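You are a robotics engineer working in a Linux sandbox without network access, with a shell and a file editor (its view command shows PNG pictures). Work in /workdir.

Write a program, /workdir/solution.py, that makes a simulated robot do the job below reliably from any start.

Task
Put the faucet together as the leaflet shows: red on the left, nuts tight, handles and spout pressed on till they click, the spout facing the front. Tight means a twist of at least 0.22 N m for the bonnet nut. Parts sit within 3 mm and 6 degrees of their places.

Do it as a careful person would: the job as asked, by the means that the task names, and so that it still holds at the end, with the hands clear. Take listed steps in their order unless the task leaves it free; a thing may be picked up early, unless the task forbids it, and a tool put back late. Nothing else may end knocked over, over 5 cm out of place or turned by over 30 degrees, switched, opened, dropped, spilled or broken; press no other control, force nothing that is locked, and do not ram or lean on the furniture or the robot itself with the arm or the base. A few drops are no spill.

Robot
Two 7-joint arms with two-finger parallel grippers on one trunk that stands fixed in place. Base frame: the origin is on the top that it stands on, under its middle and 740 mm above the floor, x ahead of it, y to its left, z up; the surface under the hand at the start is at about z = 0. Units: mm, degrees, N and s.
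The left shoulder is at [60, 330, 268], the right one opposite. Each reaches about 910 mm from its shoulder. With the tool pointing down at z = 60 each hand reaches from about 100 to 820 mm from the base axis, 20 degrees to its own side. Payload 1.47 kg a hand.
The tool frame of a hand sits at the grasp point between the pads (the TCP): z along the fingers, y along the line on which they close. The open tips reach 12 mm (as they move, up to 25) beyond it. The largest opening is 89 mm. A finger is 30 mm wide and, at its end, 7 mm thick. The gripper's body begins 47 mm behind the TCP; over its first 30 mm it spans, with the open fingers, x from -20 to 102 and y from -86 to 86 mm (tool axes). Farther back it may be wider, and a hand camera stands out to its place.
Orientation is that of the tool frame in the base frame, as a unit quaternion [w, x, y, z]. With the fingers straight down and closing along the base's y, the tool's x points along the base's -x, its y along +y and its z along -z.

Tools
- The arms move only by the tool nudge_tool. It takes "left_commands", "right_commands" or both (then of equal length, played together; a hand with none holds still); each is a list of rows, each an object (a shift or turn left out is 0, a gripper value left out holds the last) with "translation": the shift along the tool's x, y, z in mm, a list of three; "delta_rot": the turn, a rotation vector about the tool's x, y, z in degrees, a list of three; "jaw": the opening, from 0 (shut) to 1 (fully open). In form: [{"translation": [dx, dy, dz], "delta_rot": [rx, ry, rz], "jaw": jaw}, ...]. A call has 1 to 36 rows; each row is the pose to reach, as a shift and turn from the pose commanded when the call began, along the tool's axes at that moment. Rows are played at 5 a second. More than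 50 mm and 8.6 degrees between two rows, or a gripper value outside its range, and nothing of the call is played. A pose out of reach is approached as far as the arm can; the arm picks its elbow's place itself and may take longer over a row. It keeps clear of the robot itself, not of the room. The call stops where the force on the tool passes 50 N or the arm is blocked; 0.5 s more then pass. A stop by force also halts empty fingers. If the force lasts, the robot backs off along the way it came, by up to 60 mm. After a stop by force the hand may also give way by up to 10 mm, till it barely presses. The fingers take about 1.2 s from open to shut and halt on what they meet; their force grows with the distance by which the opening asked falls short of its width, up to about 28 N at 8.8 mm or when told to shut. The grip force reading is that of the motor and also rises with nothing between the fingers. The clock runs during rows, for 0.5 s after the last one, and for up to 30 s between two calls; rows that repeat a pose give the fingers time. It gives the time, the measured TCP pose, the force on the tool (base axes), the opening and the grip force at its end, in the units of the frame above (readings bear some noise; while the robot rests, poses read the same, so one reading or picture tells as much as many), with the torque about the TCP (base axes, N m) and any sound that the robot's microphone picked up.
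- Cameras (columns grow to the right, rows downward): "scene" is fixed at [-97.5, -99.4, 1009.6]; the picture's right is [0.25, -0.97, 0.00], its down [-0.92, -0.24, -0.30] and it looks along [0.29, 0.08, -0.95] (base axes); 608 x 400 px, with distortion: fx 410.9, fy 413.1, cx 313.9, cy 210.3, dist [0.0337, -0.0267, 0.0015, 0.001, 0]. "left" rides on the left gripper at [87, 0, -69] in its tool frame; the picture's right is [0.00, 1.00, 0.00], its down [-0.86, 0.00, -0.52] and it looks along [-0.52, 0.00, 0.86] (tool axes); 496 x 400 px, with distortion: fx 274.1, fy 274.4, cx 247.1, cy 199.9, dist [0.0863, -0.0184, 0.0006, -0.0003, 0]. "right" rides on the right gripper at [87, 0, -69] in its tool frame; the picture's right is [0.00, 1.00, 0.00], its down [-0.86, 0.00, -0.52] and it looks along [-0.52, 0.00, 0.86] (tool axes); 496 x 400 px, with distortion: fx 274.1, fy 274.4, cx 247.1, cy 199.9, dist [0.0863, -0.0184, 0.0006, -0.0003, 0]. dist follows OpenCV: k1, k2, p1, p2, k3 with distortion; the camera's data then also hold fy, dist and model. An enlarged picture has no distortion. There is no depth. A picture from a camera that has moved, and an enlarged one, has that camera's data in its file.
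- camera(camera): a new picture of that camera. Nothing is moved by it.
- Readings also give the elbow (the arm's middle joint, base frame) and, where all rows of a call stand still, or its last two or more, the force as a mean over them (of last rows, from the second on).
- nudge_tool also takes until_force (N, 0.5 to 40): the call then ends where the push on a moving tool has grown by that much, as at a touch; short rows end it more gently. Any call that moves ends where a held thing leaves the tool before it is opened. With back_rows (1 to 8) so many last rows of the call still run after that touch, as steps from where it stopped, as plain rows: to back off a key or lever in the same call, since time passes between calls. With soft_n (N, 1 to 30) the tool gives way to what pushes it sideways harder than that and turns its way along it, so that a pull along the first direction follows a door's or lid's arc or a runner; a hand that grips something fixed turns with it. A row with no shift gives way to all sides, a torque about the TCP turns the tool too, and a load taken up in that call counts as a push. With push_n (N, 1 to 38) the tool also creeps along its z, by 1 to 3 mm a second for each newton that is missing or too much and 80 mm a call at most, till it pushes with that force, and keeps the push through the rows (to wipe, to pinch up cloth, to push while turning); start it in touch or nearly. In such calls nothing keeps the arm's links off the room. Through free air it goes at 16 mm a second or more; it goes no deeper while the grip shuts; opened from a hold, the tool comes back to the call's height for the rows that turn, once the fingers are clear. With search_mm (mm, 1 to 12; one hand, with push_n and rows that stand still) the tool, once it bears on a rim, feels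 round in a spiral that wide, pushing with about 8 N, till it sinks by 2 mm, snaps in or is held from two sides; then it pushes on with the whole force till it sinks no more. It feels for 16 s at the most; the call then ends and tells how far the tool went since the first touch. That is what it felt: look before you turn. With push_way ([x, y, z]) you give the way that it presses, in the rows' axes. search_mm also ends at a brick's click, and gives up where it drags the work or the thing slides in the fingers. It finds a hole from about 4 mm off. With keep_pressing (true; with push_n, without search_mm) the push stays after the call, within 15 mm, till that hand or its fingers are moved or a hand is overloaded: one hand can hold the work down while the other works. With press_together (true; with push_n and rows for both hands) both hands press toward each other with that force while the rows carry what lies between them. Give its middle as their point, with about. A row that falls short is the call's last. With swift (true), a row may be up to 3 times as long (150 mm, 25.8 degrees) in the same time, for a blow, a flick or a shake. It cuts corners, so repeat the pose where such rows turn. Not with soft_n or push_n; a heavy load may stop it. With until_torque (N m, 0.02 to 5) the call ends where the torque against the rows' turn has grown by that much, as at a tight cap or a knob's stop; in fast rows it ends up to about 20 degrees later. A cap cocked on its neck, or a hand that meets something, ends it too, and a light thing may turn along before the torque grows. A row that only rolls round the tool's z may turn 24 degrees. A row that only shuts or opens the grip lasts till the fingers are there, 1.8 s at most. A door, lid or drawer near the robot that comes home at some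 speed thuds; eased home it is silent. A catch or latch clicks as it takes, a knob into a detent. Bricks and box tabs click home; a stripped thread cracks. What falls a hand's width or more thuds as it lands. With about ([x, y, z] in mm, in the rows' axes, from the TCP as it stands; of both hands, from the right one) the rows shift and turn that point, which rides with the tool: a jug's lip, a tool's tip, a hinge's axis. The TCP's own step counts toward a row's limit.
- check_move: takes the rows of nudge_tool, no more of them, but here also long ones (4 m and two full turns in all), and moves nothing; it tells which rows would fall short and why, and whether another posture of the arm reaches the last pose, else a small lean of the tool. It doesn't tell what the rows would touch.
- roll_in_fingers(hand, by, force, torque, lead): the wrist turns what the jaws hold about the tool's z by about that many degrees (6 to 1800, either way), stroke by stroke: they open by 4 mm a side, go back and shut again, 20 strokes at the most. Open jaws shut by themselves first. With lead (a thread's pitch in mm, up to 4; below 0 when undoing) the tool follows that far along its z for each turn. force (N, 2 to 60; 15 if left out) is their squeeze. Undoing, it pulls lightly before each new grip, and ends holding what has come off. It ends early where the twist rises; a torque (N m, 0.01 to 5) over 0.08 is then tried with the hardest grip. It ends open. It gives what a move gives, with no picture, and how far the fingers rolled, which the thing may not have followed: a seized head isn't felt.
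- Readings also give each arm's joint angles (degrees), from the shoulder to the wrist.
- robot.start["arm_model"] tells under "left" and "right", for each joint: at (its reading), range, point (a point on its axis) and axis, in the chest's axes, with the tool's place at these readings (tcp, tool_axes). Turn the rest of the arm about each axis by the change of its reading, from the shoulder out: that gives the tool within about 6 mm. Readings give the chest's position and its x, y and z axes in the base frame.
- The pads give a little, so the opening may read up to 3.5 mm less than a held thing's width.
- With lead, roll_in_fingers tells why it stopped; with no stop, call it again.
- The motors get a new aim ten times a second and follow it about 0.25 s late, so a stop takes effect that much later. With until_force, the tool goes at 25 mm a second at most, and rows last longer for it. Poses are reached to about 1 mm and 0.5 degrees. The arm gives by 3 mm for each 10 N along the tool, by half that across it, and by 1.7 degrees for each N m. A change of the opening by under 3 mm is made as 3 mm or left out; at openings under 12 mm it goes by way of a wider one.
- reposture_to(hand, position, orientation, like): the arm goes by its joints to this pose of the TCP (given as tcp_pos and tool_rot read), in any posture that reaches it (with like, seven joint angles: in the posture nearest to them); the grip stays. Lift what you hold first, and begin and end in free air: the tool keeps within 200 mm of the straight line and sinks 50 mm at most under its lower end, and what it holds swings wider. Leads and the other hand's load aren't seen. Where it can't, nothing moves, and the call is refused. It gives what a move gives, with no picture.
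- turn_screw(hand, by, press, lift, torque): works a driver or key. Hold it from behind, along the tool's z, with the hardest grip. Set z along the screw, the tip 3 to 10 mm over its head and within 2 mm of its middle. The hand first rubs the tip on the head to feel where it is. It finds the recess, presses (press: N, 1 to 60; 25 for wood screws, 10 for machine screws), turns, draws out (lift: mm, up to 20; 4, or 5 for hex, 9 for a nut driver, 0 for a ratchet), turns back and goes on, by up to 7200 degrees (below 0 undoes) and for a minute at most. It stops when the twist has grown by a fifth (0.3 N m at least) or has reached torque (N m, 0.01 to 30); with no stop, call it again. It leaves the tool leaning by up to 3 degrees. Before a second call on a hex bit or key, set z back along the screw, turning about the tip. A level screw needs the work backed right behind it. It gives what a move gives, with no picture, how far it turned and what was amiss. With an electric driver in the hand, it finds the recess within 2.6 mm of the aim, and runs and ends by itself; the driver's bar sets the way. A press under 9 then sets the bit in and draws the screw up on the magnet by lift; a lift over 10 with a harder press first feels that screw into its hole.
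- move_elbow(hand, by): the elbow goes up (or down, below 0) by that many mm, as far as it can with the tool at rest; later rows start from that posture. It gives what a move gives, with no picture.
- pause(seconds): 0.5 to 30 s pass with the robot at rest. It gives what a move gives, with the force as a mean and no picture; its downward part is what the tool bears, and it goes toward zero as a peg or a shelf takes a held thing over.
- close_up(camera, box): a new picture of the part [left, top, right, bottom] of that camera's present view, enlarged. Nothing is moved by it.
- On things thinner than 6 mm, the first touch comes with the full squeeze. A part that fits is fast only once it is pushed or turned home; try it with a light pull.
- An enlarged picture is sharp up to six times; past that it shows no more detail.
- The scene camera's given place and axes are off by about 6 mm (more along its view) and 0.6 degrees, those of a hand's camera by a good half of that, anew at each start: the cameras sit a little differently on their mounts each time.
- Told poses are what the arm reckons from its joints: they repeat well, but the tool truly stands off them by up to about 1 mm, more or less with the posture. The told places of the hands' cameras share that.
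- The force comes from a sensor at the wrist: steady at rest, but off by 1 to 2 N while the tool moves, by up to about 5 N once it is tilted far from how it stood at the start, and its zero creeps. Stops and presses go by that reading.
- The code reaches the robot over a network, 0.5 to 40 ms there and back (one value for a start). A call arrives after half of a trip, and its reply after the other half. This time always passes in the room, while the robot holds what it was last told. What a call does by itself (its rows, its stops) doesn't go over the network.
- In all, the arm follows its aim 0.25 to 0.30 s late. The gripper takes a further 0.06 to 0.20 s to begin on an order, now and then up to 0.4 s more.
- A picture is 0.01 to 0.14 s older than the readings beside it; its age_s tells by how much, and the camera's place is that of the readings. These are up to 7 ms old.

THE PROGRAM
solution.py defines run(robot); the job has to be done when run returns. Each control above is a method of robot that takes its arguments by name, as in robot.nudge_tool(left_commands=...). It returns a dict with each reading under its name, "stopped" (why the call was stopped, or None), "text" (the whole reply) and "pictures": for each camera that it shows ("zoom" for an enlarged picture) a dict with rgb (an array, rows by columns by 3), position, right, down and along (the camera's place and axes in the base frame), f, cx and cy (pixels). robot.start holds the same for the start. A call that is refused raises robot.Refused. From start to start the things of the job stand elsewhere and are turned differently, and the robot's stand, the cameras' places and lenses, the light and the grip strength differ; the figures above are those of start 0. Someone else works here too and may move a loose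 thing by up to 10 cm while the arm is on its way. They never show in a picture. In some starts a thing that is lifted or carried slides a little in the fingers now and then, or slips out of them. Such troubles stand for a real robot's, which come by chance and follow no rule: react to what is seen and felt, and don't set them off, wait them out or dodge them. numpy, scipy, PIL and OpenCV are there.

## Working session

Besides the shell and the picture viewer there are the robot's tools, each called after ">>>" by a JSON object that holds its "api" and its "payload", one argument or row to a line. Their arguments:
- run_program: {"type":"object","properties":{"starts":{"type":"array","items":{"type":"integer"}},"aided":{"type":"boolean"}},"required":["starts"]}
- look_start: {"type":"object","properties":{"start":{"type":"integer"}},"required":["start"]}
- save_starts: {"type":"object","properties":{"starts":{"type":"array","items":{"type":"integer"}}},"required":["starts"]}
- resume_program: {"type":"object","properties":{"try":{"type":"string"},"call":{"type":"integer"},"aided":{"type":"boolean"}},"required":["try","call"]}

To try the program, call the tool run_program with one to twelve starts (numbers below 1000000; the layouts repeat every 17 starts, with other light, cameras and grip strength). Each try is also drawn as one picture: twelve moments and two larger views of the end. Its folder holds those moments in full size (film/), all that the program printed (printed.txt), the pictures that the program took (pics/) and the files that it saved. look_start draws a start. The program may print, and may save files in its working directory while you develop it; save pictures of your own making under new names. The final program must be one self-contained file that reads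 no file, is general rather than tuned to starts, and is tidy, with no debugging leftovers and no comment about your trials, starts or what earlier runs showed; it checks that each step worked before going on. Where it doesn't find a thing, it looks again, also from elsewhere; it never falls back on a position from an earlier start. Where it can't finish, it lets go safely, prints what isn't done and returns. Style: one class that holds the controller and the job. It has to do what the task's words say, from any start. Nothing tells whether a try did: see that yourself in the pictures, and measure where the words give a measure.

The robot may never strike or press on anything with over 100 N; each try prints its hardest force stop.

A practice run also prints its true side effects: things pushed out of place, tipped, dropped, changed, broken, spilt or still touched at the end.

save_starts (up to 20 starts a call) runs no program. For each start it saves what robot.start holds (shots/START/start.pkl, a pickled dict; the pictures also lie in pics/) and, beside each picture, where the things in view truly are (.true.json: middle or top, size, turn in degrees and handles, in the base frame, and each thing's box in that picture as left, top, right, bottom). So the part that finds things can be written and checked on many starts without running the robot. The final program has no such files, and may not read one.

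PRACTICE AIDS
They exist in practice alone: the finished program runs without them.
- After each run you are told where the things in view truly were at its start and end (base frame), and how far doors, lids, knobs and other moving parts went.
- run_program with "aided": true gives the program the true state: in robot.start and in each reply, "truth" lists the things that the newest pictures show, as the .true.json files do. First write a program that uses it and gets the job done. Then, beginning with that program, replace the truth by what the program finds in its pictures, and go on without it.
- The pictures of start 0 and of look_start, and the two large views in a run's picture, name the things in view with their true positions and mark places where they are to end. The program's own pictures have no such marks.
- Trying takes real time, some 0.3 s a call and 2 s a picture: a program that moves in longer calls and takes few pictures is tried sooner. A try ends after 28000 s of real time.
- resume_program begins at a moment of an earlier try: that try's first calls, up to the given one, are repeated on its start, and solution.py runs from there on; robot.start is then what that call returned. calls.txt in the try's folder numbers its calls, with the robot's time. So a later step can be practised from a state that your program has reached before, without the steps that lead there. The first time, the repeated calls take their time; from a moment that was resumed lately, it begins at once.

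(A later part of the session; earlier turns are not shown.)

>>> {"api": "run_program", "payload": {
  "starts": [0],
  "aided": true
}}

```text
start 0: the program ran to its end; ended at 995 s after 490 calls; force stops 0; side effects: none; picture: runs/015_start0/film.png
truly, at the start (base frame, mm): hot cartridge middle [284.0, -5.0, 28.0], turned 160.0 degrees; trim bell middle [217.0, 51.0, 18.0], turned -128.0 degrees; cold cartridge middle [161.0, 274.0, 28.0], turned 174.0 degrees; trim bell middle [240.0, -87.0, 18.0], turned -48.0 degrees; spout collar middle [430.0, -221.0, 12.0], turned -44.0 degrees; lift rod middle [327.0, 302.0, 66.0], turned -72.0 degrees; bonnet nut middle [257.0, -159.0, 7.0], turned -119.0 degrees; hot handle middle [369.0, -370.0, 16.0], turned -88.0 degrees; bonnet nut middle [137.0, -233.0, 7.0], turned -98.0 degrees; cold handle middle [344.0, -281.0, 16.0], turned -123.0 degrees; faucet spout middle [382.0, 207.0, 84.0], turned -72.0 degrees; drilled block middle [375.0, 246.0, 14.0], turned -72.0 degrees; leaflet middle [602.0, -75.0, 133.0], turned -87.0 degrees
truly, at the end (base frame, mm): trim bell middle [371.0, -102.0, 62.0], turned -113.0 degrees; trim bell middle [370.0, 0.0, 62.0], turned -33.0 degrees; spout collar middle [363.0, -50.0, 56.0], turned 17.0 degrees; lift rod middle [496.0, 7.0, 5.0], turned -2.0 degrees; hot handle middle [370.0, 1.0, 101.0], turned 0.0 degrees; cold handle middle [370.0, -101.0, 101.0], turned -90.0 degrees; faucet spout middle [324.0, -49.0, 125.0], turned -92.0 degrees; leaflet middle [602.0, -75.0, 133.0], turned -87.0 degrees; drilled block middle [374.0, 246.0, 14.0], turned -72.0 degrees
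lift rod: it is not on its seat
lift rod: neither hand can take it where it lies
lift rod: neither hand can take it where it lies
lift rod: neither hand can take it where it lies
lift rod: neither hand can take it where it lies
lift rod: neither hand can take it where it lies
lift rod: neither hand can take it where it lies
CRASH    self.stand_up(part)
    ~~~~~~~~~~~~~^^^^^^
  File "solution.py", line 1411, in g
    try: r=f(self,*a,**k)
           ~^^^^^^^^^^^^^
  File "solution.py", line 1233, in stand_up
    raise RuntimeError("neither hand can take it where it lies")
RuntimeError: neither hand can take it where it lies
```

```bash
cd /workdir; ls; wc src/*.py; ls runs/015_start0 | head -100; cat runs/015_start0/log.txt | cut -c1-220 | head -150
```

```text
build.py
dbg.py
dims.py
e_collect.py
exp.py
lib.py
main.py
mont.py
off.py
oh.py
pics
runs
shots
solution.py
src
start0
t1.py
t2.py
t3.py
t4.py
v
vis0.py
x0.npy
  350  2377 16981 src/a_head.py
  193  1128  9882 src/b_move.py
  203  1414 12074 src/c_see.py
  255  1577 13973 src/d_find.py
  100   767  6151 src/e_plan.py
  261  1367 12704 src/f_job.py
 1362  8630 71765 total
calls.txt
film
film.png
log.txt
pics
printed.txt
s001_find_body.pkl
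s001_find_body.png
s002_calibrate.pkl
s002_calibrate.png
s003_calibrate.pkl
s003_calibrate.png
s004_calibrate.pkl
s004_calibrate.png
s005_calibrate.pkl
s005_calibrate.png
s006_calibrate.pkl
s006_calibrate.png
s007_calibrate.pkl
s007_calibrate.png
s008_glance.pkl
s008_glance.png
s009_find_in_block_spout.pkl
s009_find_in_block_spout.png
s010_find_in_block_lift_rod.pkl
s010_find_in_block_lift_rod.png
s011_identify.pkl
s011_identify.png
s012_identify.pkl
s012_identify.png
s013_identify.pkl
s013_identify.png
s014_identify.pkl
s014_identify.png
s015_identify.pkl
s015_identify.png
s016_identify.pkl
s016_identify.png
s017_identify.pkl
s017_identify.png
s018_identify.pkl
s018_identify.png
s019_identify.pkl
s019_identify.png
s020_identify.pkl
s020_identify.png
s021_identify.pkl
s021_identify.png
s022_identify.pkl
s022_identify.png
s023_identify.pkl
s023_identify.png
s024_glance.pkl
s024_glance.png
s025_identify.pkl
s025_identify.png
s026_identify.pkl
s026_identify.png
s027_identify.pkl
s027_identify.png
s028_identify.pkl
s028_identify.png
s029_glance.pkl
s029_glance.png
s030_glance.pkl
s030_glance.png
s031_identify.pkl
s031_identify.png
s032_identify.pkl
s032_identify.png
s033_identify.pkl
s033_identify.png
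s034_identify.pkl
s034_identify.png
s035_identify.pkl
s035_identify.png
s036_find_body.pkl
s036_find_body.png
s037_calibrate.pkl
s037_calibrate.png
s038_calibrate.pkl
s038_calibrate.png
s039_calibrate.pkl
s039_calibrate.png
s040_calibrate.pkl
s040_calibrate.png
s041_calibrate.pkl
s041_calibrate.png
s042_calibrate.pkl
s042_calibrate.png
s043_glance.pkl
s043_glance.png
s044_identify.pkl
s044_identify.png
s045_identify.pkl
s045_identify.png
s046_identify.pkl
s046_identify.png
s047_identify.pkl
s047_identify.png
   #1 1.2 l nudge3  [447.4,115.8,360.1][0.0,0.0,0.0] F[0.0,-0.1,0.0] o88.8 g0.1 j[-4,0,-151]  
   #2 2.1 r nudge2  [424.4,-251.8,360.4][0.0,0.0,0.0] F[0.1,-0.1,-0.1] o88.8 g0.0 j[-51,-33,-136]  
   #3 7.1 r nudge22  [283.8,-606.4,345.0][-0.1,0.2,-163.0] F[0.2,0.1,-0.2] o88.8 g0.0 j[-48,-32,-35]  
   #4 9.7 r nudge10  [150.4,-668.2,339.7][0.0,-0.1,134.9] F[-0.2,0.1,-0.2] o88.8 g0.1 j[-47,-32,2]  
   #5 15.5 l nudge26  [341.7,18.5,397.6][-0.1,17.9,162.4] F[-0.1,0.0,0.0] o88.8 g0.1 j[26,3,26]  
   shot s001_find_body
   #7 19.4 l nudge16  [309.3,-37.5,330.3][-0.2,0.1,79.3] F[0.2,0.1,0.1] o88.8 g0.1 j[22,3,-47]  
   shot s002_calibrate
   #9 22.3 l nudge11  [367.9,-49.1,194.5][0.2,0.3,19.2] F[0.1,0.0,0.2] o88.8 g0.0 j[20,-2,-108]  
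   shot s003_calibrate
   #11 26.1 l nudge15  [395.6,-7.1,195.1][0.1,-0.2,109.0] F[0.0,0.2,0.1] o88.8 g0.1 j[15,-1,-25]  
   shot s004_calibrate
   #13 28.7 l nudge9  [372.9,-98.3,194.9][0.3,0.1,149.1] F[0.1,0.2,0.0] o88.8 g0.0 j[16,-4,26]  
   shot s005_calibrate
   #15 32.5 l nudge15  [367.5,-48.4,195.0][0.1,0.1,-121.0] F[0.2,0.1,-0.1] o88.8 g0.0 j[9,-1,111]  
   shot s006_calibrate
   #17 35.5 l nudge11  [368.3,10.9,330.1][-0.0,0.3,179.2] F[0.0,-0.1,-0.2] o88.8 g0.0 j[6,1,45]  
   shot s007_calibrate
 calibrate left [ 1.37  0.36 -0.55  0.38 -0.11 -0.04  0.25] [369.7,-49.7,0.0][0.0,0.0,-0.1] (19.8s)
   #19 38.4 l nudge8  [341.2,18.0,397.9][-0.1,17.8,162.4] F[-0.2,0.0,-0.4] o88.8 g0.1 j[7,-8,35]  
   shot s008_glance
   shot s009_find_in_block_spout
 locate spout 0.74 [420.7,219.3,5.3][-0.1,1.2,-162.4] from [421.0,217.3,5.0][1.0,1.0,-161.9] (0.2s)
   shot s010_find_in_block_lift_rod
 locate lift rod 0.76 [324.5,303.7,6.0][-2.0,2.2,-71.9] from [325.0,302.6,6.0][-2.0,2.0,-71.9] (0.1s)
   shot s011_identify
 locate hot trim bell 0.93 [239.8,-86.4,0.0][0.0,0.0,0.0] from [238.0,-88.0,0.0][0.0,0.0,0.0] (0.1s)
   shot s012_identify
 locate spout collar 0.96 [429.3,-220.5,0.0][0.0,0.0,0.0] from [430.0,-220.0,0.0][0.0,0.0,0.0] (0.1s)
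   shot s013_identify
 locate hot bonnet nut 0.89 [136.8,-232.7,0.0][0.0,0.0,0.0] from [146.0,-228.0,0.0][0.0,0.0,0.0] (0.1s)
   shot s014_identify
 locate spout collar 0.51 [238.9,69.9,0.0][0.0,0.0,0.0] from [214.0,52.0,0.0][0.0,0.0,0.0] (0.1s)
 locate cold trim bell 0.90 [216.3,51.1,0.0][0.0,0.0,0.0] from [214.0,52.0,0.0][0.0,0.0,0.0] (0.1s)
   shot s015_identify
 locate cold bonnet nut 0.85 [256.6,-158.9,0.0][0.0,0.0,0.0] from [262.0,-156.0,0.0][0.0,0.0,0.0] (0.1s)
   shot s016_identify
 locate cold handle 0.75 [342.8,-281.1,0.0][0.0,0.0,-33.3] from [346.0,-284.0,0.0][0.0,0.0,0.0] (0.5s)
   shot s017_identify
 locate hot cartridge 0.72 [283.3,-4.6,0.0][0.0,0.0,0.0] from [282.0,-4.0,0.0][0.0,0.0,0.0] (0.1s)
   shot s018_identify
 locate spout collar 0.60 [241.6,68.7,0.0][0.0,0.0,0.0] from [242.0,64.0,0.0][0.0,0.0,0.0] (0.1s)
 locate hot trim bell 0.90 [216.3,51.1,0.0][0.0,0.0,0.0] from [242.0,64.0,0.0][0.0,0.0,0.0] (0.1s)
   shot s019_identify
   shot s020_identify
   shot s021_identify
 locate hot trim bell 0.93 [239.8,-86.3,0.0][0.0,0.0,0.0] from [266.0,-76.0,0.0][0.0,0.0,0.0] (0.1s)
   shot s022_identify
   shot s023_identify
   #36 68.0 l nudge11  [339.0,283.6,397.2][0.2,18.1,176.7] F[-0.3,-0.2,0.1] o88.8 g0.0 j[-11,-15,22]  
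   shot s024_glance
   shot s025_identify
 locate cold cartridge 0.80 [160.3,274.5,0.0][0.0,0.0,0.0] from [162.0,276.0,0.0][0.0,0.0,0.0] (0.1s)
   shot s026_identify
   shot s027_identify
   shot s028_identify
   #42 80.8 l nudge8  [250.7,158.4,397.4][0.1,0.2,160.5] F[0.1,0.0,0.0] o88.8 g0.1 j[-1,0,23]  
   shot s029_glance
   #44 87.2 l nudge15  [325.5,538.2,402.7][0.0,9.9,-165.0] F[-0.1,-0.3,0.2] o88.8 g0.0 j[-36,-27,5]  
   shot s030_glance
   shot s031_identify
   shot s032_identify
   shot s033_identify
   shot s034_identify
   shot s035_identify
   #51 103.1 l nudge9  [150.8,667.8,341.0][-0.2,0.1,-135.1] F[-0.2,0.2,-0.1] o88.8 g0.0 j[-49,-37,8]  
   #52 108.9 r nudge26  [340.8,-18.5,397.4][0.2,18.0,-162.4] F[-0.2,0.1,-0.2] o88.8 g0.1 j[6,-9,36]  
   shot s036_find_body
   #54 111.4 r nudge9  [358.9,-103.2,330.0][-0.3,-0.2,173.1] F[-0.2,0.3,-0.2] o88.8 g0.1 j[-2,0,44]  
   shot s037_calibrate
   #56 114.4 r nudge11  [366.6,-43.4,194.3][-0.2,0.0,113.1] F[0.2,-0.1,0.3] o88.8 g0.0 j[9,1,109]  
   shot s038_calibrate
   #58 118.2 r nudge15  [324.0,-17.7,194.7][0.0,0.2,-157.0] F[0.2,0.2,-0.3] o88.8 g0.1 j[8,2,26]  
   shot s039_calibrate
   #60 120.8 r nudge9  [416.0,-35.3,195.6][-0.1,-0.1,-117.1] F[0.1,0.0,-0.1] o88.8 g0.0 j[2,0,-23]  
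   shot s040_calibrate
   #62 124.6 r nudge15  [366.9,-43.6,195.5][0.1,-0.1,-26.7] F[0.1,0.2,-0.3] o88.8 g0.1 j[2,0,-110]  
   shot s041_calibrate
   #64 127.6 r nudge11  [306.8,-46.4,329.6][-0.2,0.0,-87.1] F[0.3,0.2,-0.5] o88.8 g0.1 j[6,2,-46]  
   shot s042_calibrate
 calibrate right [ 1.86 -1.08 -0.97  0.11  0.54  0.02  0.66] [369.6,-49.7,0.0][0.0,0.0,-0.1] (18.8s)
   #66 131.9 r nudge15  [341.4,-18.3,397.3][-0.0,17.8,-162.2] F[-0.1,0.4,-0.3] o88.8 g0.1 j[20,0,29]  
   shot s043_glance
   shot s044_identify
   shot s045_identify
   shot s046_identify
   shot s047_identify
   shot s048_identify
   shot s049_identify
   shot s050_identify
   shot s051_identify
   shot s052_identify
   shot s053_identify
   shot s054_identify
 locate hot handle 0.75 [368.1,-368.4,0.0][0.0,0.0,2.1] from [370.0,-368.0,0.0][0.0,0.0,0.0] (0.7s)
   #79 157.8 r nudge11  [338.5,-283.4,397.8][-0.1,18.0,-176.5] F[-0.2,0.1,-0.2] o88.8 g0.1 j[-3,-6,12]  
   shot s055_glance
   #81 160.1 r nudge8  [250.6,-158.4,396.9][0.1,-0.1,-160.5] F[-0.1,0.2,-0.2] o88.8 g0.0 j[9,6,15]  
   shot s056_glance
   #83 163.7 r nudge15  [324.1,-538.8,402.2][-0.2,10.0,164.7] F[-0.1,-0.1,-0.3] o88.8 g0.1 j[-29,-18,-4]  
   shot s057_glance
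 survey 
     faucet body [369.6,-49.7,0.0][0.0,0.0,-0.1]
     leaflet [506.0,-79.0,0.0][0.0,0.0,3.0]
     drilled block [374.7,246.5,0.0][0.0,0.0,-71.8]
     hot cartridge [283.3,-4.6,0.0][0.0,0.0,0.0]
     cold cartridge [160.3,274.5,0.0][0.0,0.0,0.0]
     hot bonnet nut [136.8,-232.7,0.0][0.0,0.0,0.0]
     cold bonnet nut [256.6,-158.9,0.0][0.0,0.0,0.0]
     hot trim bell [239.8,-86.4,0.0][0.0,0.0,0.0]
     cold trim bell [216.3,51.1,0.0][0.0,0.0,0.0]
     spout collar [429.3,-220.5,0.0][0.0,0.0,0.0]
     hot handle [368.1,-368.4,0.0][0.0,0.0,2.1]
     cold handle [342.8,-281.1,0.0][0.0,0.0,-33.3]
     spout [420.7,219.3,5.3][-0.1,1.2,-162.4]
     lift rod [324.5,303.7,6.0][-2.0,2.2,-71.9] (191.3s)
 choose hot cartridge right take [283.3,-4.6,53.6][0.0,-0.0,-120.0] 4.7 o32.8 leave [369.7,1.2,98.1][0.0,0.0,-135.1] 0.1 o32.8 drop 0 (11.1s)
   #87 178.7 r nudge21  [283.5,-5.3,98.0][-0.1,-0.2,-120.1] F[0.3,-0.3,-0.2] o88.8 g0.0 j[7,0,-5]  
   shot s058_glance
   shot s059_take_hot_cartridge
 locate hot cartridge 0.79 [283.4,-5.3,0.0][0.0,0.0,0.0] from [283.3,-4.6,0.0][0.0,0.0,0.0] (0.2s)
   #90 180.6 r nudge1  [283.7,-5.5,98.1][-0.1,-0.2,-120.1] F[0.1,0.0,0.0] o32.8 g0.0 j[7,0,-5]  
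   #91 183.0 r nudge9 {'until_force': 6} [284.1,-5.1,52.8][0.3,-0.0,-120.1] F[0.0,-0.1,0.0] o32.8 g0.1 j[7,-2,-3]  
   #92 184.3 r nudge1  [284.2,-5.1,52.7][0.3,-0.0,-120.1] F[0.0,-0.2,-0.1] o10.8 g27.5 j[7,-2,-3]  
   shot s060_look_in_hand
 look_in_hand hot cartridge [1.3,-0.6,-53.6][0.0,0.0,120.0] (0.7s)
 take ok (7.5s)
   #94 186.2 r nudge6  [285.0,-5.4,82.3][0.2,0.1,-120.1] F[0.0,0.1,-0.2] o10.8 g28.1 j[8,0,-4]  
   #95 188.2 r nudge7  [371.5,1.7,143.3][0.1,-0.1,-135.1] F[0.3,-0.2,-0.3] o10.8 g27.8 j[4,0,2]  
   shot s061_look_in_hand
 look_in_hand hot cartridge [-0.2,-0.3,-51.8][0.7,0.4,120.0] (1.0s)
   #97 189.9 r nudge3  [369.6,1.3,125.5][0.5,-0.3,-135.0] F[0.0,-0.1,-0.3] o10.8 g27.3 j[5,-1,3]  
   #98 190.9 r nudge2  [369.3,1.8,124.2][0.5,-0.3,-135.0] F[0.4,0.0,-0.3] o10.8 g27.7 j[5,-1,3]  
   #99 191.8 r nudge2  [370.1,1.9,122.0][0.5,-0.3,-135.1] F[0.0,-0.2,-0.1] o10.8 g28.0 j[5,-1,3]  
   #100 193.4 r nudge15 {'until_force': 7} [370.5,1.8,118.3][0.5,-0.3,-135.0] F[0.1,0.0,0.7] o10.8 g27.8 j[5,-2,3] stopped in row 5 (right hand): the force on the tool changed by as much as was asked; the  
 sink short 22.0 off [0.86 0.19] (1.5s)
   #101 194.4 r nudge2  [370.3,2.0,122.1][0.5,-0.3,-135.1] F[0.1,0.2,-0.3] o10.8 g27.8 j[5,-1,3]  
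   #102 195.3 r nudge2  [370.9,2.3,124.3][1.0,-0.6,-135.1] F[0.1,0.0,-0.4] o10.8 g27.6 j[5,-2,4]  
   #103 196.3 r nudge2  [371.2,1.2,122.1][1.0,-0.6,-135.1] F[0.1,0.0,-0.3] o10.8 g28.2 j[5,-2,4]  
   #104 197.2 r nudge2  [372.1,2.8,121.0][1.0,-0.6,-135.1] F[0.3,0.0,-0.3] o10.8 g27.8 j[5,-2,4]  
   #105 198.5 r nudge14 {'until_force': 7} [371.2,2.5,119.1][1.0,-0.6,-135.1] F[0.0,-0.1,0.0] o10.8 g28.2 j[5,-2,4] stopped in row 4 (right hand): the force on the tool changed by as much as was asked; the  
 sink short 22.8 off [1.56 0.89] (1.3s)
   #106 199.5 r nudge2  [371.7,1.8,123.9][1.0,-0.6,-135.1] F[0.2,0.1,-0.3] o10.8 g27.9 j[5,-2,4]  
   #107 200.4 r nudge2  [371.5,2.2,124.4][0.5,-0.3,-135.0] F[0.1,0.0,-0.2] o10.8 g28.3 j[5,-1,3]  
   #108 201.4 r nudge2  [371.5,2.5,122.1][0.5,-0.3,-135.0] F[0.0,-0.1,-0.3] o10.8 g28.2 j[5,-1,3]  
   #109 202.4 r nudge2  [371.7,2.5,121.0][0.5,-0.3,-135.0] F[0.1,0.1,-0.2] o10.8 g28.0 j[5,-1,3]  
   #110 203.7 r nudge14 {'until_force': 7} [370.3,2.0,118.1][0.5,-0.3,-135.1] F[-0.1,-0.3,0.2] o10.8 g27.6 j[5,-2,3] stopped in row 4 (right hand): the force on the tool changed by as much as was asked; the  
 sink short 21.8 off [0.66 0.39] (1.3s)
   #111 208.0 r nudge18 {'until_force': 30} [370.4,2.2,96.5][0.4,-0.4,-135.0] F[-0.6,-1.1,0.9] o10.8 g27.6 j[5,-2,4] stopped in row 18 (right hand): the force on the tool changed by as much as was asked; the 
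 sink short 3.2 off [0.76 0.59] (4.4s)
```

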